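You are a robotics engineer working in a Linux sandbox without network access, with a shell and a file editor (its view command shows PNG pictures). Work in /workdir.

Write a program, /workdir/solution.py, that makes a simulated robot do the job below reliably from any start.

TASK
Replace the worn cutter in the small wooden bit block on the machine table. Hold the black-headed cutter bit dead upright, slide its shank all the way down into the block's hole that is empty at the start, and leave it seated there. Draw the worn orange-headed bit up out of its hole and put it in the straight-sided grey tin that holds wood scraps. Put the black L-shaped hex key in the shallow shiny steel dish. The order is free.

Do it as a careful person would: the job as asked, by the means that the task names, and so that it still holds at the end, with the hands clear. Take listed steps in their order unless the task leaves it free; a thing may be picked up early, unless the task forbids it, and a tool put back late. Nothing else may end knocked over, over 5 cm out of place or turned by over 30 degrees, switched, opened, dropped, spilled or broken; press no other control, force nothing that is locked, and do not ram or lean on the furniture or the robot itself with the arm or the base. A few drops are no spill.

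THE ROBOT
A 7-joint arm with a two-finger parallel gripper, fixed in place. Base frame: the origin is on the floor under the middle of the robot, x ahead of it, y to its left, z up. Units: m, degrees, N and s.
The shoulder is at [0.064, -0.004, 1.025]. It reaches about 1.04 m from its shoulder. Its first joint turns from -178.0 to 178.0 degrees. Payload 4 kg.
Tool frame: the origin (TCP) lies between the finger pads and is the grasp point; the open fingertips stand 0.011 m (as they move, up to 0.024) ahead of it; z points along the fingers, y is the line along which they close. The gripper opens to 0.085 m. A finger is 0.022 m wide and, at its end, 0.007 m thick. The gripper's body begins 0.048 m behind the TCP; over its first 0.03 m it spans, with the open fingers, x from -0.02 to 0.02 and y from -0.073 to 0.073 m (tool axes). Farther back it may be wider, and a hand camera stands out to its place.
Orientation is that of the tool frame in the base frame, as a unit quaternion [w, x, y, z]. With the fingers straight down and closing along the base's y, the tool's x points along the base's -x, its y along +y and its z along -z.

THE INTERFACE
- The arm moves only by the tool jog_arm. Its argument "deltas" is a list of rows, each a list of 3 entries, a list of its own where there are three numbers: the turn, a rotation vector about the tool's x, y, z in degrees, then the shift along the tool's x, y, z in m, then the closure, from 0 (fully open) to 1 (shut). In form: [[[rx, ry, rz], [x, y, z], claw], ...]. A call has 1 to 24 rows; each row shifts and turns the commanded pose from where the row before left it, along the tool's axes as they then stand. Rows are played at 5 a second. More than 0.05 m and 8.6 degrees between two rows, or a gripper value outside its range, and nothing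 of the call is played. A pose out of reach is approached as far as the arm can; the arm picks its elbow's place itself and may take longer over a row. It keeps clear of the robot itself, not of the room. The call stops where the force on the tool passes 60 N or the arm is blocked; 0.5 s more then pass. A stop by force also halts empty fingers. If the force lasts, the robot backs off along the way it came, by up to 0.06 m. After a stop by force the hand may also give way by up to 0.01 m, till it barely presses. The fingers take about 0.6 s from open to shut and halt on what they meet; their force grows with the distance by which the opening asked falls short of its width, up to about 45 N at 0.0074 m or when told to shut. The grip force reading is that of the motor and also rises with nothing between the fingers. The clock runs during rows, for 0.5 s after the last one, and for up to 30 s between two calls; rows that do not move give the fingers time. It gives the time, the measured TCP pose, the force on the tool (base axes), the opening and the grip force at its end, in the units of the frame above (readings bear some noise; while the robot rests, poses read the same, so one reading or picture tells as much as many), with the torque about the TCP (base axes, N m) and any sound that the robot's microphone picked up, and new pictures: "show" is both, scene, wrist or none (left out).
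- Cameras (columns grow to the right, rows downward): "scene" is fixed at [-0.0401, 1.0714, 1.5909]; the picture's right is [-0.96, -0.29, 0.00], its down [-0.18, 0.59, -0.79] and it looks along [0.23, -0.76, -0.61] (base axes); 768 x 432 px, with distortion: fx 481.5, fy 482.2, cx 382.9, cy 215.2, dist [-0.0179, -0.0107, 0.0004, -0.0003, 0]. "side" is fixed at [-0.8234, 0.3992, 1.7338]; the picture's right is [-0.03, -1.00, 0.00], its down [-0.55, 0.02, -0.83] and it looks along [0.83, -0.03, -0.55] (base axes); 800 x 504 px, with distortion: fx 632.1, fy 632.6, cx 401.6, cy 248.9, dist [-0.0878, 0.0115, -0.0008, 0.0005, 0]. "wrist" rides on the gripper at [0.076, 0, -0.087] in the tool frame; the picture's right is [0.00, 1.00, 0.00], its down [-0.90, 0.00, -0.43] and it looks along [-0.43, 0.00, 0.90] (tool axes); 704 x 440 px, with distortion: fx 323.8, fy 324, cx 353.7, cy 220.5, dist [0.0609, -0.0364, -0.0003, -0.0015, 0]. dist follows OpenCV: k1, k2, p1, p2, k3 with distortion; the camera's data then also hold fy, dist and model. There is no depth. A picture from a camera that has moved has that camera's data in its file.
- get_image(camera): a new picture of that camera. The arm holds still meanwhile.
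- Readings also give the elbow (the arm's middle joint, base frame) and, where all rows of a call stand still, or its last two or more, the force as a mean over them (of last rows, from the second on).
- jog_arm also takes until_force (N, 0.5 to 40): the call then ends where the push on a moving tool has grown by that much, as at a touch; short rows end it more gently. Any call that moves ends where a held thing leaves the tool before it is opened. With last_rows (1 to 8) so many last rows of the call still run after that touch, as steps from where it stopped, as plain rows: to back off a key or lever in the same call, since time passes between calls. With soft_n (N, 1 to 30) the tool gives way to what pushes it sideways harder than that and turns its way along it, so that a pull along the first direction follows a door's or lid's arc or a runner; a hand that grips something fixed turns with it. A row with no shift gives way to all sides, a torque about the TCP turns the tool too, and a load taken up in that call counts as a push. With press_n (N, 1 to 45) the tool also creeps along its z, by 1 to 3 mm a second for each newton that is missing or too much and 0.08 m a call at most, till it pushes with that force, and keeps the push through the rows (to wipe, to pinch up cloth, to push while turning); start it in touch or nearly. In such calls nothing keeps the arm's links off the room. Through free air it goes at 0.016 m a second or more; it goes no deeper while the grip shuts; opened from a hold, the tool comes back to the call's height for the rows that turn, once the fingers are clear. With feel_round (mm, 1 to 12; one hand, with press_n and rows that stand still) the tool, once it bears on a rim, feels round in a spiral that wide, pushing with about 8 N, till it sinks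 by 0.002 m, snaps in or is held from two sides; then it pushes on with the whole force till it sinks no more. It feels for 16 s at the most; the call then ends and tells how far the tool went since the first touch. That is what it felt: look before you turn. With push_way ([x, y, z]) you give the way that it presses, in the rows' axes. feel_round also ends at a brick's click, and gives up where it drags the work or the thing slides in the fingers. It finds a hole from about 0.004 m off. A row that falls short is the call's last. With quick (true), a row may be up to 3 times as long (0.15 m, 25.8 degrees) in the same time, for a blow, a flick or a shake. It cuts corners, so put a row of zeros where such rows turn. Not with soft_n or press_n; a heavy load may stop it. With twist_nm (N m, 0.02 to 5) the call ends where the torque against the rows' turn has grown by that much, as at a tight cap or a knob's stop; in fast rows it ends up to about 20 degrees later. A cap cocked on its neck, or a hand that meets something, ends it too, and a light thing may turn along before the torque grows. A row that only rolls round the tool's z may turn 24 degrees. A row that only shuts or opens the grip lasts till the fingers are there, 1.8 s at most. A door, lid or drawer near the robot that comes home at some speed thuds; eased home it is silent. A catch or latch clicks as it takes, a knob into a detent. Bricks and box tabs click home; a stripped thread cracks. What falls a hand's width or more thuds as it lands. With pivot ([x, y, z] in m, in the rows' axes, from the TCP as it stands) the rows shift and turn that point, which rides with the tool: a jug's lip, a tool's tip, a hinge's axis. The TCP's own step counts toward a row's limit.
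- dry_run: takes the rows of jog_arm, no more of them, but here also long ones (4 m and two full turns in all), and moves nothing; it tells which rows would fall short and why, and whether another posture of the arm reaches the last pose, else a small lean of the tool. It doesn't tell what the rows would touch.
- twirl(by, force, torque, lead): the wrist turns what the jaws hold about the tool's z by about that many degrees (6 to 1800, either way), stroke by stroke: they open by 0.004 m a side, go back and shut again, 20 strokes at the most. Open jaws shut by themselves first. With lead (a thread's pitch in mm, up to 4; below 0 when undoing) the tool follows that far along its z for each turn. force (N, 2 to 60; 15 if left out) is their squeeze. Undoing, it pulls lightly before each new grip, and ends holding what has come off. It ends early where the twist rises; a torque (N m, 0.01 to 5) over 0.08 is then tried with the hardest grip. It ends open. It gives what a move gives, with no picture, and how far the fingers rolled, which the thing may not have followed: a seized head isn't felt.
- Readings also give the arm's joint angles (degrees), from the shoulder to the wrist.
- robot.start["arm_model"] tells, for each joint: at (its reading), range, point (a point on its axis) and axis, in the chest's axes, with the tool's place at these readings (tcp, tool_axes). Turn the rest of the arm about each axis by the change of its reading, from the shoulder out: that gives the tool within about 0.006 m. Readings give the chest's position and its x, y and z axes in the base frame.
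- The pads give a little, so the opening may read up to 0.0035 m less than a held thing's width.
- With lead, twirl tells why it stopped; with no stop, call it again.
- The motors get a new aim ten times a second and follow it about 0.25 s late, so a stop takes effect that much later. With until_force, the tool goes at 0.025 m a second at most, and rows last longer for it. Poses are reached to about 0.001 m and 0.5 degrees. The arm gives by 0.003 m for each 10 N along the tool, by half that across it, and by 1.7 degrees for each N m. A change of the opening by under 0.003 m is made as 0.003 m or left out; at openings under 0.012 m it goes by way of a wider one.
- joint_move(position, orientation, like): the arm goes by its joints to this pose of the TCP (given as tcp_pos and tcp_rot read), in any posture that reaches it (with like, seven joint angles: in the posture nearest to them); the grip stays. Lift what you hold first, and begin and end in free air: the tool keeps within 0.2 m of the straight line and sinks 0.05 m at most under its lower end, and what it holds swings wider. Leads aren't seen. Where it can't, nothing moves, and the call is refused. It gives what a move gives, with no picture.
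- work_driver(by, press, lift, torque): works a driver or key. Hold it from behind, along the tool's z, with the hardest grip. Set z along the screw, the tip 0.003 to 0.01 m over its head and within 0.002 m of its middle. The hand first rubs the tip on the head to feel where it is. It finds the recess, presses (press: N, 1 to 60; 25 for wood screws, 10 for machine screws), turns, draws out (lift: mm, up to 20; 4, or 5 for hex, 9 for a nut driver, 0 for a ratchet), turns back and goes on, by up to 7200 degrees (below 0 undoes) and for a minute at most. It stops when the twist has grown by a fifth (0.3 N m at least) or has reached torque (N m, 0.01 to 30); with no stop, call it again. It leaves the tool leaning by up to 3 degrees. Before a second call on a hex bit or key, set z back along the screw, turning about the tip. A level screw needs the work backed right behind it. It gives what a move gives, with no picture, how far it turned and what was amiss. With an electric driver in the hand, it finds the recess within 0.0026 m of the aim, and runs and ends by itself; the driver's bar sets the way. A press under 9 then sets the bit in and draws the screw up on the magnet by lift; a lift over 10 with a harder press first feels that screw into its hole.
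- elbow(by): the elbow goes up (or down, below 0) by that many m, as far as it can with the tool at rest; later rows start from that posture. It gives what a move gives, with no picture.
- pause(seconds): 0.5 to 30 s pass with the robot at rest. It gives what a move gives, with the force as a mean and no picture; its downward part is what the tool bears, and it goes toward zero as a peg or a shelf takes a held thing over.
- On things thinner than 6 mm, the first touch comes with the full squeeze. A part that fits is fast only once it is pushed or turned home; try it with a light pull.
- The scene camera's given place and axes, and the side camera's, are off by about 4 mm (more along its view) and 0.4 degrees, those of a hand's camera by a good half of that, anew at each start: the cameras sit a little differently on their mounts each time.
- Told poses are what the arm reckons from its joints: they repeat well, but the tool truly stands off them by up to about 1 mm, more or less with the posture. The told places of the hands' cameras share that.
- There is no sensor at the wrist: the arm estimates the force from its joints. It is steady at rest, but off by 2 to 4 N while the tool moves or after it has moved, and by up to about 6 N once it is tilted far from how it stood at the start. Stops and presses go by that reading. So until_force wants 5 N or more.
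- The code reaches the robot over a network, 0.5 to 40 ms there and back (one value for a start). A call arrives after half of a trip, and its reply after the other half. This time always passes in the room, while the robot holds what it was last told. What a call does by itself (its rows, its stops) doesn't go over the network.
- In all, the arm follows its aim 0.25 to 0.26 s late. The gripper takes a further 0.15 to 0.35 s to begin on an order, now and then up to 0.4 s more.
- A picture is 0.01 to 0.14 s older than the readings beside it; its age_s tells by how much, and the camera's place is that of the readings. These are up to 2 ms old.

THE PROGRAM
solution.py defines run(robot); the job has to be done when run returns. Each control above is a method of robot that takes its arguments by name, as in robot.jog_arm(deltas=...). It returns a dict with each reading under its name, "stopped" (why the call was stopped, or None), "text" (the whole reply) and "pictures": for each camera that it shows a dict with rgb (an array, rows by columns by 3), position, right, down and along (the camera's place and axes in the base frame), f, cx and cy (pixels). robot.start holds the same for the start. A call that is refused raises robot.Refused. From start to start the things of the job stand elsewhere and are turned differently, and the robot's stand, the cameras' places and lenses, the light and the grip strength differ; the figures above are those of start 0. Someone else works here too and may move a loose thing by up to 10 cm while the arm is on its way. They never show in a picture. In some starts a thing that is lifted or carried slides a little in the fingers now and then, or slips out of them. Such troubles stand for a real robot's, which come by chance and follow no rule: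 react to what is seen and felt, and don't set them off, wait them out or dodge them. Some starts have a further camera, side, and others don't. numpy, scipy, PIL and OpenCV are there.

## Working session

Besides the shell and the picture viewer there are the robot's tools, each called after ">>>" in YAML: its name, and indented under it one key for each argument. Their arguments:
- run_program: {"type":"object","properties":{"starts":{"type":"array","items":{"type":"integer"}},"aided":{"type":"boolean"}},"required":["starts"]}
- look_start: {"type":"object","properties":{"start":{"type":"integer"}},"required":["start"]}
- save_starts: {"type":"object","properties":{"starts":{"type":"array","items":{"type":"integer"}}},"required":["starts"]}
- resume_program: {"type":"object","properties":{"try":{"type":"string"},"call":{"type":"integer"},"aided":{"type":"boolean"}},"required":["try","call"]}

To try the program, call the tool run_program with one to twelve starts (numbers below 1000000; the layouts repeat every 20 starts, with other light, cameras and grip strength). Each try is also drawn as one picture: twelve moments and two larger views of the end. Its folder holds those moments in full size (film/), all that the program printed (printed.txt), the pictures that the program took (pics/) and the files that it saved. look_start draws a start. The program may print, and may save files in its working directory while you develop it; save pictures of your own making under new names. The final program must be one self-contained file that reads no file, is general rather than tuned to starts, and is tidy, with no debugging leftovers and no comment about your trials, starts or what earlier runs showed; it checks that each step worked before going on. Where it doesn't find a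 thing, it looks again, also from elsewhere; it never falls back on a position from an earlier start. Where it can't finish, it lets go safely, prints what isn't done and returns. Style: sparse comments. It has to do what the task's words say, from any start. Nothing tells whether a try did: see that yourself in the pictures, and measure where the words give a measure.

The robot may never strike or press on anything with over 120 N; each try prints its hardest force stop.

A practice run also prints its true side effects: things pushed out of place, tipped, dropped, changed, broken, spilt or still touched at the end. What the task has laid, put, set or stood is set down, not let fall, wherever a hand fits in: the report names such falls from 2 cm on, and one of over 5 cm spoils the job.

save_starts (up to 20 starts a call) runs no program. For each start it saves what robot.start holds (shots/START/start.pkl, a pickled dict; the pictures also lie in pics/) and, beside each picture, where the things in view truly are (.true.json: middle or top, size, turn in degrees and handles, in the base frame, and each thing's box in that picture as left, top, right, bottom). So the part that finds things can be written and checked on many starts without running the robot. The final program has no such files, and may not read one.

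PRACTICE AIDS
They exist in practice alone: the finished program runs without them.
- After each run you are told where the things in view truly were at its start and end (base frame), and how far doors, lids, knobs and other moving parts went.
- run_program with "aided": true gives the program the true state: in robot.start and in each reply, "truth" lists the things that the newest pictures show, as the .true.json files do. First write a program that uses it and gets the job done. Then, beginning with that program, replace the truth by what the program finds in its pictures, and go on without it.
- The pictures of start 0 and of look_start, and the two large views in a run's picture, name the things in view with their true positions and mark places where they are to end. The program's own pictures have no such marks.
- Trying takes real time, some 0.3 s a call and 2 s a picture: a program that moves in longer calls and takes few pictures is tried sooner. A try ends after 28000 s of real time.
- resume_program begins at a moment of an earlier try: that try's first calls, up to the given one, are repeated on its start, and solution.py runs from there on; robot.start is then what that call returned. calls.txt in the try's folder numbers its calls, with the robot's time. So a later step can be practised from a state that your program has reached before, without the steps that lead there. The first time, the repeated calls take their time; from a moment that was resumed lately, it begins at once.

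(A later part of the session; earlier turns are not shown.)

>>> run_program:
  starts: [6,9]
  aided: true

```text
start 6: the program ran to its end; ended at 189 s after 112 calls; force stops 0; side effects: none; picture: runs/010_start6/film.png
truly, at the start (base frame, m): right-turning cup bit middle [0.422, 0.028, 0.927], turned 146.0 degrees; right hole of the bit block top [0.42, 0.156, 0.906], turned -90.0 degrees; left-turning cup bit middle [0.42, 0.236, 0.933], turned -90.0 degrees; scrap tin middle [0.369, 0.44, 0.935], turned -139.0 degrees; hex key middle [0.365, 0.002, 0.902], turned 94.0 degrees; screw dish middle [0.407, -0.215, 0.918], turned -117.0 degrees; bit block middle [0.42, 0.196, 0.916], turned -90.0 degrees; hinge arm middle [0.597, -0.183, 0.94], turned to -0.0 degrees (shut 0.0, open 100.0); bored door panel middle [0.69, 0.081, 0.909], turned -89.0 degrees; cup hinge middle [0.615, -0.182, 0.91], turned -88.0 degrees; hinge arm middle [0.675, -0.183, 0.94], turned to -0.0 degrees (shut 0.0, open 100.0); hinge arm middle [0.597, -0.265, 0.94], turned to -0.0 degrees (shut 0.0, open 100.0)
truly, at the end (base frame, m): right-turning cup bit middle [0.42, 0.157, 0.933], turned 166.0 degrees; right hole of the bit block top [0.42, 0.156, 0.906], turned -90.0 degrees; left-turning cup bit middle [0.372, 0.437, 0.921], turned 32.0 degrees; scrap tin middle [0.369, 0.44, 0.935], turned -139.0 degrees; hex key middle [0.408, -0.212, 0.906], turned 145.0 degrees; screw dish middle [0.407, -0.215, 0.918], turned -117.0 degrees; hinge arm middle [0.597, -0.183, 0.94], turned to -0.0 degrees (shut 0.0, open 100.0); hinge arm middle [0.597, -0.265, 0.94], turned to -0.0 degrees (shut 0.0, open 100.0); cup hinge middle [0.615, -0.182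, 0.91], turned -88.0 degrees; cup hinge middle [0.615, -0.266, 0.91], turned -93.0 degrees; hinge arm middle [0.675, -0.183, 0.94], turned to -0.0 degrees (shut 0.0, open 100.0); hinge arm middle [0.675, -0.266, 0.94], turned to -0.0 degrees (shut 0.0, open 100.0); cup hinge middle [0.693, -0.182, 0.91], turned -86.0 degrees; cup hinge middle [0.693, -0.266, 0.91], turned -90.0 degrees; hinge tray middle [0.705, -0.224, 0.914], turned -90.0 degrees; hinge arm middle [0.753, -0.182, 0.94], turned to -0.0 degrees (shut 0.0, open 100.0)
truly, parts that move: hinge arm turns from 0 (shut) to 100 (open) degrees: -0 at the start, -0 to -0 on the way, -0 at the end; hinge arm turns from 0 (shut) to 100 (open) degrees: -0 at the start, -0 to -0 on the way, -0 at the end; hinge arm turns from 0 (shut) to 100 (open) degrees: -0 at the start, -0 to -0 on the way, -0 at the end; hinge arm turns from 0 (shut) to 100 (open) degrees: -0 at the start, -0 to -0 on the way, -0 at the end; drill head slides from 0 (shut) to 192 (open) mm: -0 at the start, -0 to -0 on the way, -0 at the end; drill bit turns from 0 (shut) to 360 (open) degrees: 0 at the start, 0 to 0 on the way, 0 at the end; air valve lever turns from 0 (shut) to 90 (open) degrees: 90 at the start, 90 to 90 on the way, 90 at the end; mains switch turns from 0 (shut) to 90 (open) degrees: 90 at the start, 90 to 90 on the way, 90 at the end
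trouble: the hex key isn't where it was
Done: the new bit is seated, the worn bit is in the tin and the hex key is in the dish.

start 9: the program ran to its end; ended at 238 s after 181 calls; force stops 0; side effects: none; picture: runs/010_start9/film.png
truly, at the start (base frame, m): right-turning cup bit middle [0.204, 0.316, 0.927], turned 68.0 degrees; right hole of the bit block top [0.224, 0.441, 0.906], turned -45.0 degrees; left-turning cup bit middle [0.167, 0.497, 0.933], turned -45.0 degrees; scrap tin middle [0.001, 0.651, 0.935], turned -110.0 degrees; hex key middle [0.441, 0.323, 0.902], turned 22.0 degrees; screw dish middle [0.511, 0.132, 0.918], turned 112.0 degrees; scrap block middle [-0.011, 0.629, 0.91], turned 170.0 degrees; bit block middle [0.196, 0.469, 0.916], turned -45.0 degrees; scrap block middle [0.001, 0.651, 0.91], turned 162.0 degrees; scrap block middle [0.013, 0.672, 0.91], turned 154.0 degrees
truly, at the end (base frame, m): right-turning cup bit middle [0.224, 0.441, 0.933], turned 68.0 degrees; right hole of the bit block top [0.224, 0.441, 0.906], turned -45.0 degrees; left-turning cup bit middle [0.167, 0.497, 0.933], turned -45.0 degrees; scrap tin middle [0.001, 0.651, 0.935], turned -110.0 degrees; hex key middle [0.513, 0.134, 0.906], turned 8.0 degrees; screw dish middle [0.511, 0.132, 0.918], turned 112.0 degrees; hinge arm middle [0.647, 0.268, 0.94], turned to -0.0 degrees (shut 0.0, open 100.0); hinge arm middle [0.588, 0.326, 0.94], turned to -0.0 degrees (shut 0.0, open 100.0); cup hinge middle [0.66, 0.28, 0.91], turned -48.0 degrees; cup hinge middle [0.601, 0.34, 0.91], turned -43.0 degrees; hinge arm middle [0.703, 0.322, 0.94], turned to -0.0 degrees (shut 0.0, open 100.0); hinge arm middle [0.644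, 0.381, 0.94], turned to -0.0 degrees (shut 0.0, open 100.0); drill bit middle [0.775, -0.074, 1.119], turned to 0.0 degrees (shut 0.0, open 360.0); cup hinge middle [0.715, 0.335, 0.91], turned -45.0 degrees; cup hinge middle [0.656, 0.395, 0.91], turned -41.0 degrees; hinge tray middle [0.694, 0.374, 0.914], turned -45.0 degrees
truly, parts that move: hinge arm turns from 0 (shut) to 100 (open) degrees: -0 at the start, -0 to -0 on the way, -0 at the end; hinge arm turns from 0 (shut) to 100 (open) degrees: -0 at the start, -0 to -0 on the way, -0 at the end; hinge arm turns from 0 (shut) to 100 (open) degrees: -0 at the start, -0 to -0 on the way, -0 at the end; hinge arm turns from 0 (shut) to 100 (open) degrees: -0 at the start, -0 to -0 on the way, -0 at the end; drill head slides from 0 (shut) to 192 (open) mm: -0 at the start, -0 to -0 on the way, -0 at the end; drill bit turns from 0 (shut) to 360 (open) degrees: 0 at the start, 0 to 0 on the way, 0 at the end; hinge arm turns from 0 (shut) to 100 (open) degrees: -0 at the start, -0 to -0 on the way, -0 at the end; air valve lever turns from 0 (shut) to 90 (open) degrees: 90 at the start, 90 to 90 on the way, 90 at the end
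trouble: a pose is out of reach
trouble: a pose is out of reach
trouble: a pose is out of reach
trouble: a pose is out of reach
trouble: a pose is out of reach
trouble: the black bit isn't where it was
trouble: the black bit isn't where it was
trouble: the hex key isn't where it was
trouble: a pose is out of reach
trouble: a pose is out of reach
trouble: a pose is out of reach
trouble: a pose is out of reach
trouble: a pose is out of reach
trouble: a pose is out of reach
trouble: a pose is out of reach
trouble: a pose is out of reach
trouble: a pose is out of reach
Not done: the worn bit isn't in the tin (a pose is out of reach).
```

```bash
cd /workdir; cat > dev/sl.sh <<'E'
#!/bin/bash
# short log: sl.sh run [all]
f=/workdir/runs/$1/log.txt
if [ -n "$2" ]; then sed -e 's/  */ /g' -e 's/stopped in row/ST/' -e 's/the force on the tool changed by.*/force/' $f | cut -c1-165; else grep -v '^  #' $f | sed -e 's/  */ /g' | cut -c1-165; fi
E
chmod +x dev/sl.sh; dev/sl.sh 010_start6 all | grep -v survey | head -150
```

```text
 #1 t8 J [ 0.3802 -0.1778 1.2197] [-25.2 12. 0.1] w 0.0851 j [-50 0 -20 76 -1 92 5] F [1.4, 1.1, -0.6] 
 #3 t10 J [0.4198 0.0001 1.2202] [ 0.1 12.3 -0. ] w 0.0851 j [-34 -1 -33 76 -1 92 1] F [1.3, 0.2, 0.9] 
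 #5 t13 J [0.3809 0.1775 1.22 ] [25.1 12.1 -0.1] w 0.0851 j [-16 1 -47 75 2 92 -5] F [2.2, -0.9, 0.3] 
 #7 t17 J [0.2806 0.3125 1.2204] [47.9 11.9 0.1] w 0.0851 j [49 2 -8 74 2 92 -8] F [2.2, -0.6, 1.0] 
 #9 t19 J [0.143 0.395 1.2197] [70.1 11.9 0.2] w 0.0851 j [ 71 5 -9 70 3 93 -10] F [1.6, 0.1, 0.2] 
 #11 t21 J [0.1872 0.4638 1.2394] [81.5 33.8 -0.1] w 0.0851 j [64 0 -7 80 -6 66 12] F [0.5, -0.7, 0.7] 
 #13 t23 J [0.3715 0.3341 1.2393] [50.4 34. 0.1] w 0.0851 j [40 -3 -4 84 -4 66 7] F [0.7, 1.7, 1.5] 
 #15 t25 J [0.4805 0.1369 1.2405] [19.1 34. 0.2] w 0.0851 j [10 -5 -6 86 -3 66 3] F [1.7, 3.2, 1.5] 
 #17 t27 J [ 0.4919 -0.0873 1.2397] [-11.7 33.9 0.1] w 0.0851 j [-16 -6 -4 86 -1 66 0] F [2.5, 2.3, 0.4] 
find (bit block) -> Block[0.4181 0.1973 0.933 ] y-90.0 s0.76 0.5s
find (dish) -> Round[ 0.4049 -0.2128 0.936 ] s0.79 1.0s
find (tin) -> Round[0.3668 0.4404 0.9707] s0.78 0.9s
find (hex key) -> Key[0.3617 0.0027 0.9034] y274 s0.95 1.3s
find (orange bit) -> Bit[0.4176 0.2368 0.9553] h-127 t0.0 s0.72 1.0s
find (black bit) -> Bit[0.4195 0.0296 0.9498] h-98 t0.1 s0.77 1.5s
 #19 t38 J [0.3662 0.4405 1.0998] [55.3 -0.1 -0.1] w 0.0851 j [ 65 32 21 54 -11 96 7] F [2.2, 0.3, 0.5] 
 #20 look[9] look<locate<worn_bit_done<g
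find (tin) -> Round[0.3677 0.4406 0.9714] s0.74 0.0s
worn_bit_done () -> False 0.1s
 #21 t40 J [0.4175 0.2361 1.1 ] [33.4 0.3 0. ] w 0.0851 j [33 16 0 78 0 86 0] F [1.5, 0.9, 0.1] 
 #22 look[10] look<locate<pick<g<stow_worn_bit
find (orange bit) -> Bit[0.4174 0.2367 0.9553] h-121 t0.0 s0.68 0.0s
choose (30,0,0) -> 3 0.6s
 #23 t42 J [0.4172 0.2371 1.0792] [30.1 -0. 0. ] w 0.0851 j [33 16 0 81 0 83 -3] F [2.1, -0.4, 0.6] 
 #24 t43 5 [0.4169 0.2359 0.9996] [30.1 -0. 0. ] w 0.0851 j [33 19 -1 93 0 69 -3] F [0.5, 1.1, 1.1] 
 #25 look[11] look<confirm<g<pick<g<stow_worn_bit
confirm (orange bit) -> Bit[0.4175 0.2365 0.9558] h-127 t0.0 s0.46 0.1s
 #26 t45 1 [0.4174 0.2366 0.9996] [29.5 -0. 0. ] w 0.054 j [33 19 0 92 0 69 -4] F [0.6, 0.4, 0.6] 
 #27 t46 2 [0.4174 0.2366 0.9997] [30.1 -0. 0. ] w 0.054 j [33 19 -1 92 0 69 -3] F [0.5, -0.1, 0.6] 
 #28 t48 7F [0.4177 0.2364 0.9724] [30.1 -0. 0. ] w 0.054 j [33 20 -1 96 0 64 -3] F [1.2, -0.2, 1.2] 
 #29 t49 4F [0.4178 0.2364 0.9648] [30.1 -0. 0. ] w 0.054 j [33 21 -1 96 0 63 -3] F [1.3, 0.6, 0.6] 
 #30 t50 1 [0.4179 0.2364 0.9648] [30.3 -0. 0. ] w 0.0325 j [33 21 -1 96 0 63 -3] F [1.1, 0.4, 0.7] 
 #31 t52 9 [0.4173 0.2359 0.9944] [30.1 0.1 -0. ] w 0.0325 j [33 19 -1 93 0 68 -3] F [0.9, 0.6, -1.8] 
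pick (orange bit) -> None 0.8s
plan_into (Round[0.3677 0.4406 0.9714] s0.74) -> ([0.3586 0.4459 0. ],(140,12,0.0),0.9616,0.9612) 4.0s
 #32 t58 7 [0.4172 0.236 1.0426] [30.3 0.1 -0. ] w 0.0325 j [33 17 -1 87 0 76 -4] F [0.4, 0.7, -2.1] 
 #33 t62 17 [0.3592 0.4465 1.0436] [140. 11.9 0.1] w 0.0325 j [ 35 35 -29 64 4 83 81] F [1.0, -0.1, -1.0] 
 #34 look[12] look<stow<g<stow_worn_bit
 truth left-turning cup bit [0.353, 0.452, 1.013] 19.0 12
find (tin) -> Round[0.3683 0.4395 0.9705] s0.53 0.0s
 #35 t63 2 [0.3587 0.4447 1.0434] [140. 11.9 0.1] w 0.0325 j [ 34 35 -29 64 4 83 81] F [0.3, 0.9, -0.6] 
 #36 t67 14F [0.3588 0.4448 0.9777] [140. 11.9 0.1] w 0.0325 j [ 34 37 -28 73 5 72 82] F [0.2, -0.3, 0.7] 
 #37 t69 9F [0.3587 0.4447 0.9623] [140. 12.1 0.1] w 0.0325 j [ 34 38 -28 75 5 70 82] F [0.6, -1.0, 4.6] 
 #38 t70 1 [0.3589 0.4448 0.96 ] [140. 12.1 0.1] w 0.0431 j [ 34 38 -28 75 5 70 82] F [0.7, 0.0, 1.3] 
 #39 t72 7 [0.359 0.4446 0.9906] [140. 12.1 0.1] w 0.0431 j [ 34 36 -29 72 5 74 82] F [0.4, 1.1, -1.5] 
set_down (0.9616) -> None 0.0s
stow (tin) -> None 4.1s
 #40 t74 6 [0.3584 0.4448 1.0805] [140. 12.1 0.1] w 0.0431 j [ 35 34 -30 58 4 89 80] F [0.2, 0.7, -1.3] 
 #41 t78 J [0.3681 0.4394 1.1002] [55.2 -0.1 -0.2] w 0.0431 j [ 65 32 21 53 -11 96 7] F [2.2, -0.3, -0.3] 
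 #42 look[13] look<locate<worn_bit_done<g
 truth left-turning cup bit [0.372, 0.437, 0.921] 32.0 62
find (tin) -> Round[0.3678 0.4411 0.9717] s0.74 0.0s
worn_bit_done () -> True 0.1s
 #43 t81 J [0.418 0.1976 1.1 ] [28.8 -0.2 0.1] w 0.0431 j [29 13 0 81 0 86 0] F [0.8, 0.7, 0.5] 
 #44 look[14] look<locate<new_bit_done<g
find (bit block) -> Block[0.418 0.1967 0.9323] y-90.2 s0.79 0.1s
new_bit_done () -> False 0.1s
 #45 t83 J [0.4192 0.029 1.1002] [ 4.7 -0.2 0. ] w 0.0431 j [ 0 7 -5 89 1 84 0] F [0.0, 1.2, 0.9] 
 #46 look[15] look<locate<pick<g<seat_new_bit<g
find (black bit) -> Bit[0.4195 0.0293 0.9492] h-157 t0.0 s0.79 0.1s
choose (0,0,0) -> 0 0.4s
 #47 t85 1 [0.4195 0.0297 1.1001] [ 4.8 -0.2 -0.1] w 0.0851 j [ 0 7 -5 89 1 84 0] F [0.0, 1.3, 0.8] 
 #48 t86 J [0.4192 0.0297 1.0728] [ 0.3 -0.3 -0.1] w 0.0851 j [ -5 8 -11 93 2 79 -6] F [0.5, 0.7, 2.0] 
 #49 t88 5 [0.42 0.0294 0.994 ] [-0.2 0.2 0. ] w 0.0851 j [ -4 11 -11 105 2 64 -7] F [0.2, 0.7, 0.5] 
 #50 look[16] look<confirm<g<pick<g<seat_new_bit<g
confirm (black bit) -> Bit[0.4194 0.0293 0.9499] h40 t0.1 s0.59 0.1s
 #51 t89 1 [0.42 0.0293 0.9939] [-0.2 0.2 0. ] w 0.0543 j [ -4 11 -11 105 2 64 -7] F [0.2, 0.7, 0.4] 
 #52 t90 2 [0.4199 0.0292 0.9927] [-0.2 0.2 0. ] w 0.0543 j [ -4 11 -11 105 2 64 -7] F [0.6, 0.8, 0.4] 
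 #53 t92 7F [0.4192 0.0293 0.9671] [-0.2 0.2 0. ] w 0.0543 j [ -4 13 -10 108 3 59 -8] F [-0.3, 0.2, 1.2] 
 #54 t94 5F [0.4189 0.0293 0.9592] [-0.2 0.2 0. ] w 0.0543 j [ -4 13 -10 109 3 58 -8] F [1.4, -0.3, 1.2] 
 #55 t95 1 [0.4189 0.0293 0.9593] [-0.2 0.2 0. ] w 0.0319 j [ -4 13 -10 109 3 58 -8] F [1.1, -0.2, 1.3] 
 #56 t97 6 [0.4185 0.029 0.9705] [-0.2 0.2 0. ] w 0.0319 j [ -4 12 -10 108 3 60 -8] F [0.7, 0.0, -1.9] 
pick (black bit) -> None 0.7s
 #57 t99 6 [0.4189 0.0292 1.0052] [-0.2 0.2 0. ] w 0.0319 j [ -4 10 -10 104 2 66 -7] F [0.2, -0.2, -2.0] 
 #58 t101 8 [0.3983 0.1493 1.0083] [20.1 0.1 0.1] w 0.0319 j [ 8 12 -19 101 4 68 -8] F [1.8, -0.7, -1.2] 
 #59 look[17] look<aim<g<seat_new_bit<g
 truth right-turning cup bit [0.401, 0.15, 0.976] 166.0 1
measure_bit () -> Bit[0.3981 0.1508 0.9983] h-63 t0.8 s0.70 0.2s
 in tool [ 0.4 -1.5 10. ] [0. 0.9] tip [ 0.3 -0.7 58.8]
find (bit block) -> Block[0.4179 0.1968 0.9321] y-90.2 s0.86 0.0s
 #60 t102 2 [0.4064 0.1509 1.0074] [20.2 -0.1 0.9] w 0.0319 j [ 7 13 -19 100 4 68 -7] F [-0.5, 0.8, -0.3] 
 #61 look[18] look<aim<g<seat_new_bit<g
 truth right-turning cup bit [0.409, 0.152, 0.975] 167.0 0
measure_bit () -> Bit[0.4069 0.1528 0.9981] h168 t0.1 s0.78 0.2s
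 in tool [ 1.1 -1.4 9.3] [0.1 0.9] tip [ 1.1 -0.7 58.1]
aim () -> ([0.4068 0.1528 0.9493],[0.4178 0.1568 0.9322]) 0.8s
 #62 t104 5 [0.4183 0.1547 0.9937] [20.2 -0.1 0.9] w 0.0319 j [ 8 16 -19 100 4 66 -8] F [0.2, 0.0, 0.6] 
 #63 t105 2 [0.4174 0.1557 0.9949] [20.2 -0.1 0.9] w 0.0319 j [ 8 15 -19 99 4 66 -8] F [0.6, 0.2, 0.0] 
 #64 t106 2 [0.4168 0.1547 0.9935] [20.1 0.2 0.5] w 0.0319 j [ 8 15 -19 100 5 66 -8] F [0.6, 0.4, -0.3] 
 #65 t107 2 [0.4174 0.1543 0.9945] [20.2 0.3 1.2] w 0.0319 j [ 7 15 -19 100 4 65 -7] F [1.0, 0.7, -0.6] 
 #66 t110 10F [0.4177 0.1548 0.9854] [20.2 0.3 1.2] w 0.0319 j [ 8 16 -19 101 4 64 -7] F [0.3, 0.4, 0.1] 
 #67 t113 14F [0.4171 0.1554 0.9651] [20.2 0.3 1.2] w 0.0319 j [ 8 17 -18 103 5 60 -8] F [0.5, -0.6, 1.1] ST 14: force
push_in ([0.4068 0.1528 0.9493]) -> True 0.0s
 #68 t114 1 [0.4171 0.1554 0.9651] [20.2 0.3 1.2] w 0.0431 j [ 8 17 -18 103 5 60 -8] F [0.8, -0.5, 0.9] 
 #69 t116 8 [0.4174 0.1556 1.0073] [20.2 0.3 1.2] w 0.0431 j [ 8 14 -19 98 4 68 -7] F [1.6, -0.3, -1.3] 
seat_new_bit () -> None 1.5s
 #70 t118 6 [0.4178 0.1561 1.0873] [20.2 0.3 1.2] w 0.0431 j [ 8 12 -19 87 2 82 -6] F [0.7, 0.4, -1.0] 
 #71 t120 J [0.4174 0.1968 1.1 ] [28.7 0.1 0.1] w 0.0431 j [28 13 -1 82 0 85 0] F [0.9, 0.4, -0.1] 
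 #72 look[19] look<locate<new_bit_done<g
 truth right-turning cup bit [0.42, 0.157, 0.933] 166.0 0
find (bit block) -> Block[0.4178 0.1971 0.9321] y-90.2 s0.79 0.1s
new_bit_done () -> True 0.1s
 #73 t123 J [ 0.4049 -0.213 1.0997] [-31.7 -0. 0.1] w 0.0431 j [-32 13 0 82 0 85 0] F [0.7, 1.0, 0.1] 
 #74 look[20] look<locate<key_done<g
find (dish) -> Round[ 0.4058 -0.2133 0.9371] s0.75 0.0s
key_done () -> False 0.1s
 #75 t125 J [0.3618 0.003 1.1002] [ 0.5 -0. -0.1] w 0.0431 j [-14 -1 -14 98 0 84 0] F [0.8, -0.5, -0.7] 
 #76 look[21] look<locate<pick<g<stow_key
find (hex key) -> Key[0.3617 0.0017 0.9031] y273 s0.83 0.2s
choose (273.4865,0,0) -> 0 0.0s
 #77 t126 1 [0.3619 0.0028 1.1003] [ 0.6 -0. -0.1] w 0.0851 j [-14 -1 -14 98 0 84 0] F [0.5, -1.1, -0.6] 
 #78 t132 J [0.3772 0.0128 1.0792] [-86.5 -0. -0.3] w 0.0851 j [-12 2 -14 99 0 80 -89] F [0.3, 0.1, 0.6] 
 #79 t134 7 [0.3785 0.0133 0.9592] [-86.5 0. 0.3] w 0.0851 j [-10 8 -14 116 2 56 -91] F [0.7, 1.1, 2.2] 
 #80 look[22] look<confirm<g<pick<g<stow_key
 truth hex key [0.389, -0.094, 0.902] 93.0 0
TROUBLE in confirm the hex key isn't where it was
 #81 t136 7 [0.3787 0.013 1.0889] [-86.5 0. 0.3] w 0.0851 j [-11 1 -13 98 0 81 -89] F [0.7, -0.3, -0.7] 
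 #82 t141 J [ 0.406 -0.2135 1.1003] [-31.7 -0. 0. ] w 0.0851 j [-34 13 -2 82 0 85 0] F [1.2, 2.3, 0.1] 
 #83 look[23] look<locate<key_done<g
find (dish) -> Round[ 0.4059 -0.2139 0.9372] s0.75 0.0s
key_done () -> False 0.1s
 #84 t143 J [0.3621 0.0014 1.1002] [ 0.2 -0.1 -0.2] w 0.0851 j [-17 -1 -16 97 0 84 0] F [1.3, -0.4, 1.6] 
 #85 look[24] look<locate<pick<g<stow_key
find (hex key) -> Key[ 0.3859 -0.0946 0.9033] y273 s0.83 0.2s
choose (273.2904,0,0) -> 0 0.0s
 #86 t148 J [ 0.4023 -0.0842 1.0796] [-86.4 -0.2 0. ] w 0.0851 j [-26 6 -13 94 1 80 -74] F [-0.2, 0.6, 0.5] 
 #87 t151 7 [ 0.4011 -0.0837 0.9587] [-86.9 0.2 -0. ] w 0.0851 j [-24 12 -12 110 3 58 -76] F [1.4, -0.4, -0.1] 
 #88 look[25] look<confirm<g<pick<g<stow_key
confirm (hex key) -> Key[ 0.3869 -0.0934 0.903 ] y273 s0.91 0.0s
 #89 t152 1 [ 0.401 -0.0834 0.9589] [-86.9 0.1 0.1] w 0.0204 j [-24 12 -12 110 3 58 -76] F [1.7, -0.9, -0.1] 
 #90 t153 2 [ 0.403 -0.0824 0.9596] [-86.9 0.1 0.1] w 0.0204 j [-24 12 -12 110 3 58 -77] F [0.6, -0.9, 0.2] 
 #91 t155 7F [ 0.4028 -0.0824 0.9318] [-86.9 0.2 -0. ] w 0.0204 j [-23 15 -12 113 4 52 -77] F [0.3, 0.6, 1.8] 
 #92 t158 7F [ 0.4034 -0.0824 0.9238] [-86.9 0.2 -0. ] w 0.0204 j [-23 16 -12 114 4 51 -78] F [0.3, 0.5, 1.6] ST 7: force
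 #93 t158 1 [ 0.4034 -0.0824 0.9238] [-86.9 0.1 0.1] w 0.0204 j [-23 16 -12 114 4 51 -78] F [0.3, 0.4, 3.3] 
 #94 t159 1 [ 0.4037 -0.0825 0.924 ] [-86.9 0.1 0.1] w 0.0064 j [-23 16 -12 114 4 51 -78] F [-0.1, 0.6, 4.8] 
 #95 t161 6 [ 0.4036 -0.0828 0.9351] [-86.9 0.1 0.1] w 0.0064 j [-23 14 -12 113 4 53 -77] F [0.2, 0.0, -0.3] 
pick (hex key) -> None 0.3s
plan_into (Round[ 0.4059 -0.2139 0.9372] s0.75) -> ([ 0.4078 -0.1939 0. ],(325,0,0.0),0.9279,0.9279) 0.1s
 #96 t163 6 [ 0.4032 -0.0828 0.9737] [-86.9 0.1 0.1] w 0.0064 j [-23 11 -12 108 3 60 -76] F [1.5, 0.5, -1.7] 
 #97 t165 10 [ 0.4079 -0.1938 0.9819] [-35. -0.3 0. ] w 0.0064 j [-40 17 -14 99 4 64 -10] F [2.1, 0.2, -0.7] 
 #98 look[26] look<stow<g<stow_key
 truth hex key [0.408, -0.212, 0.961] 145.0 0
find (dish) -> Round[ 0.406 -0.2135 0.9369] s0.60 0.0s
 #99 t166 2 [ 0.4076 -0.1935 0.9818] [-35. 0.3 -0. ] w 0.0064 j [-40 16 -14 100 4 64 -10] F [1.7, 0.0, -0.3] 
 #100 t169 8F [ 0.4082 -0.1936 0.9445] [-35. 0.3 -0. ] w 0.0064 j [-39 19 -13 104 5 57 -11] F [0.5, 0.0, 0.8] 
 #101 t171 9F [ 0.4079 -0.1936 0.928 ] [-35. 0.3 -0. ] w 0.0064 j [-41 21 -15 106 7 54 -12] F [0.2, 1.1, 4.6] 
 #102 t172 1 [ 0.4077 -0.1935 0.928 ] [-35. 0.3 -0. ] w 0.0179 j [-41 21 -15 106 7 54 -12] F [1.1, 0.6, 0.3] 
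 #103 t174 7 [ 0.4082 -0.1934 0.9566] [-35. 0.3 -0. ] w 0.0179 j [-41 18 -15 103 6 59 -12] F [1.5, -0.8, -1.2] 
set_down (0.9279) -> None 0.0s
stow (dish) -> None 0.1s
```

```bash
cd /workdir/dev; ls -la; wc -l vision.py arm.py job.py hooks.py hooks2.py; cat build.sh; cat sl.sh; cat arm.py
```

```text
total 6412
drwxr-xr-x 2 agent agent   4096 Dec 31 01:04 .
drwxr-xr-x 7 agent agent   4096 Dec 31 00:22 ..
-rw-r--r-- 1 agent agent   4554 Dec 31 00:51 arm.py
-rwxr-xr-x 1 agent agent    240 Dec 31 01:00 build.sh
-rw-r--r-- 1 agent agent    470 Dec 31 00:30 data.py
-rw-r--r-- 1 agent agent    837 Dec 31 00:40 draw.py
-rw-r--r-- 1 agent agent    689 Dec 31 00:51 exp1.py
-rw-r--r-- 1 agent agent  58339 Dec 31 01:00 full.py
-rw-r--r-- 1 agent agent   2138 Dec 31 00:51 hooks.py
-rw-r--r-- 1 agent agent   1553 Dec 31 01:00 hooks2.py
-rw-r--r-- 1 agent agent    923 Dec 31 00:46 ik.py
-rw-r--r-- 1 agent agent  25444 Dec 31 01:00 job.py
-rw-r--r-- 1 agent agent   1885 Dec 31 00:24 lib0.py
-rw-r--r-- 1 agent agent   3338 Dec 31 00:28 lib1.py
-rw-r--r-- 1 agent agent  51277 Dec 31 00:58 m.jpg
-rw-r--r-- 1 agent agent    574 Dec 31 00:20 m.py
-rw-r--r-- 1 agent agent 159095 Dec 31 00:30 m2.jpg
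-rw-r--r-- 1 agent agent    987 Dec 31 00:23 mont.py
-rw-r--r-- 1 agent agent 621693 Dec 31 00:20 scene_0.jpg
-rw-r--r-- 1 agent agent 652797 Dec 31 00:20 scene_12.jpg
-rw-r--r-- 1 agent agent 239241 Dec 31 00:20 scene_18.jpg
-rw-r--r-- 1 agent agent 730073 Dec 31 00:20 scene_6.jpg
-rwxr-xr-x 1 agent agent    173 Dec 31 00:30 showlog.sh
-rw-r--r-- 1 agent agent 662105 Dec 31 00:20 side_0.jpg
-rw-r--r-- 1 agent agent 648815 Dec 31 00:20 side_12.jpg
-rw-r--r-- 1 agent agent 251416 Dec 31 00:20 side_18.jpg
-rw-r--r-- 1 agent agent 657274 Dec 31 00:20 side_6.jpg
-rwxr-xr-x 1 agent agent    263 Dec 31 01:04 sl.sh
-rw-r--r-- 1 agent agent   1063 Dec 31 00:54 t1.py
-rw-r--r-- 1 agent agent   1141 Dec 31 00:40 t2.py
-rw-r--r-- 1 agent agent   1592 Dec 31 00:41 t3.py
-rw-r--r-- 1 agent agent    534 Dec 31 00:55 t4.py
-rw-r--r-- 1 agent agent    687 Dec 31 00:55 t5.py
-rw-r--r-- 1 agent agent    783 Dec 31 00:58 t6.py
-rw-r--r-- 1 agent agent    803 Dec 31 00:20 truth.py
-rw-r--r-- 1 agent agent  28341 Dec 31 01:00 vision.py
-rw-r--r-- 1 agent agent 483737 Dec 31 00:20 wrist_0.jpg
-rw-r--r-- 1 agent agent 489698 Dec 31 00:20 wrist_12.jpg
-rw-r--r-- 1 agent agent 180104 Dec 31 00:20 wrist_18.jpg
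-rw-r--r-- 1 agent agent 487947 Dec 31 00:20 wrist_6.jpg
  629 vision.py
  111 arm.py
  540 job.py
   41 hooks.py
   27 hooks2.py
 1348 total
#!/bin/bash
cd /workdir/dev
if [ "$1" = final ]; then cat vision.py arm.py job.py > ../solution.py; else cat vision.py arm.py job.py hooks.py hooks2.py $2 > ../solution.py; fi
cat vision.py arm.py job.py > full.py; python3 -c "import full"
#!/bin/bash
# short log: sl.sh run [all]
f=/workdir/runs/$1/log.txt
if [ -n "$2" ]; then sed -e 's/  */ /g' -e 's/stopped in row/ST/' -e 's/the force on the tool changed by.*/force/' $f | cut -c1-165; else grep -v '^  #' $f | sed -e 's/  */ /g' | cut -c1-165; fi


# ---------------------------------------------------------------- the arm

class Trouble(Exception):
    """A step went wrong and has to be begun again."""


def azimuth(place):
    return bearing(place - SHOULDER)


def stretch(place, angles):
    """Distance from the shoulder to the wrist."""
    return norm(place - WRIST * attitude(*angles)[:, 2] - SHOULDER)


def reachable(place, angles):
    twist = abs(wrap(angles[0] - azimuth(place)))
    if angles[1] > STEEP:
        return 0.35 < stretch(place, angles) < 0.58 and 40 < twist < 110
    return 0.33 < stretch(place, angles) < 0.78 and twist < 168


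class Arm:
    def __init__(self, robot):
        self.robot = robot
        self.note(robot.start)
        self.claw = float(np.clip(1 - self.width / SPAN, 0, 1))

    def note(self, reply):
        w, x, y, z = reply["tcp_rot"]
        self.place, self.axes = np.array(reply["tcp_pos"]), Rotation.from_quat([x, y, z, w]).as_matrix()
        self.angles, self.width = angles_of(self.axes), reply["width"]
        self.twist = reply["joint angles"][6]

    def play(self, rows, **options):
        for i in range(0, len(rows), 24):
            try:
                reply = self.robot.jog_arm(deltas=rows[i:i + 24], **options)
            except self.robot.Refused as refusal:
                raise Trouble(f"a move was refused: {refusal}")
            self.note(reply)
            if reply["stopped"]:
                return reply["stopped"]
        return None

    def rows(self, place, angles, step, eased):
        turn = np.array(angles) - self.angles
        turn[0] = wrap(turn[0])
        twist = self.twist + turn[0] - wrap(azimuth(place) - azimuth(self.place))
        if abs(twist) > 180 and max(angles[1], self.angles[1]) <= STEEP:
            turn[0] -= 360 * np.sign(twist)
        speeds = np.ones(int(max(norm(place - self.place) / step, norm(turn) / 8)) + 1)
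        if eased and len(speeds) > 1:
            speeds = np.convolve(speeds, [0.3, 0.4, 0.3])
        rows, axes = [], self.axes
        for share, done in zip(speeds / speeds.sum(), speeds.cumsum() / speeds.sum()):
            after = attitude(*(self.angles + done * turn))
            rows.append([Rotation.from_matrix(axes.T @ after).as_rotvec(degrees=True).tolist(),
                         (share * (place - self.place) @ axes).tolist(), self.claw])
            axes = after
        return rows

    def go(self, place, angles=None, step=0.04, within=0.006):
        """Moves along a straight line, and corrects until the tool stands that near to its aim."""
        angles = self.angles if angles is None else angles
        for _ in range(4):
            stopped = self.play(self.rows(place, angles, step, True) + [[[0, 0, 0], [0, 0, 0], self.claw]])
            if stopped:
                raise Trouble(stopped)
            askew = Rotation.from_matrix(self.axes.T @ attitude(*angles)).magnitude()
            if norm(place - self.place) < within and askew < 0.03:
                return
        if norm(place - self.place) > 0.006 or askew > 0.05:
            raise Trouble("a pose is out of reach")

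    def swing(self, place, angles):
        """Travels through free air by the joints, ending with the elbow straight up."""
        x, y, z, w = Rotation.from_matrix(attitude(*angles)).as_quat()
        like = [azimuth(place), 15.0, 0.0, 80.0, 0.0, 80.0, float(wrap(angles[0] - azimuth(place)))]
        try:
            self.note(self.robot.joint_move(position=place.tolist(), orientation=[w, x, y, z], like=like))
        except self.robot.Refused:
            pass
        if norm(place - self.place) > 0.006:
            self.go(place, angles)

    def feel(self, place, step=0.002, force=6.0):
        """Moves gently toward a place; tells whether it touched something on the way."""
        stopped = self.play(self.rows(place, self.angles, step, False), until_force=force)
        if stopped and "force" not in stopped:
            raise Trouble(stopped)
        return bool(stopped)

    def rise(self, z, step=0.04):
        if self.place[2] < z - 0.002:
            self.go(at(self.place, z), step=step)

    def grip(self, opening):
        claw = float(np.clip(1 - opening / SPAN, 0, 1))
        if claw != self.claw:
            self.claw = claw
            self.play([[[0, 0, 0], [0, 0, 0], claw]])

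    def holds(self):
        return self.claw == 1 and self.width > 0.002

    def look(self):
        picture = self.robot.get_image(camera="wrist")["pictures"]["wrist"]
        return View(picture, self.place, self.axes, self.width)
```

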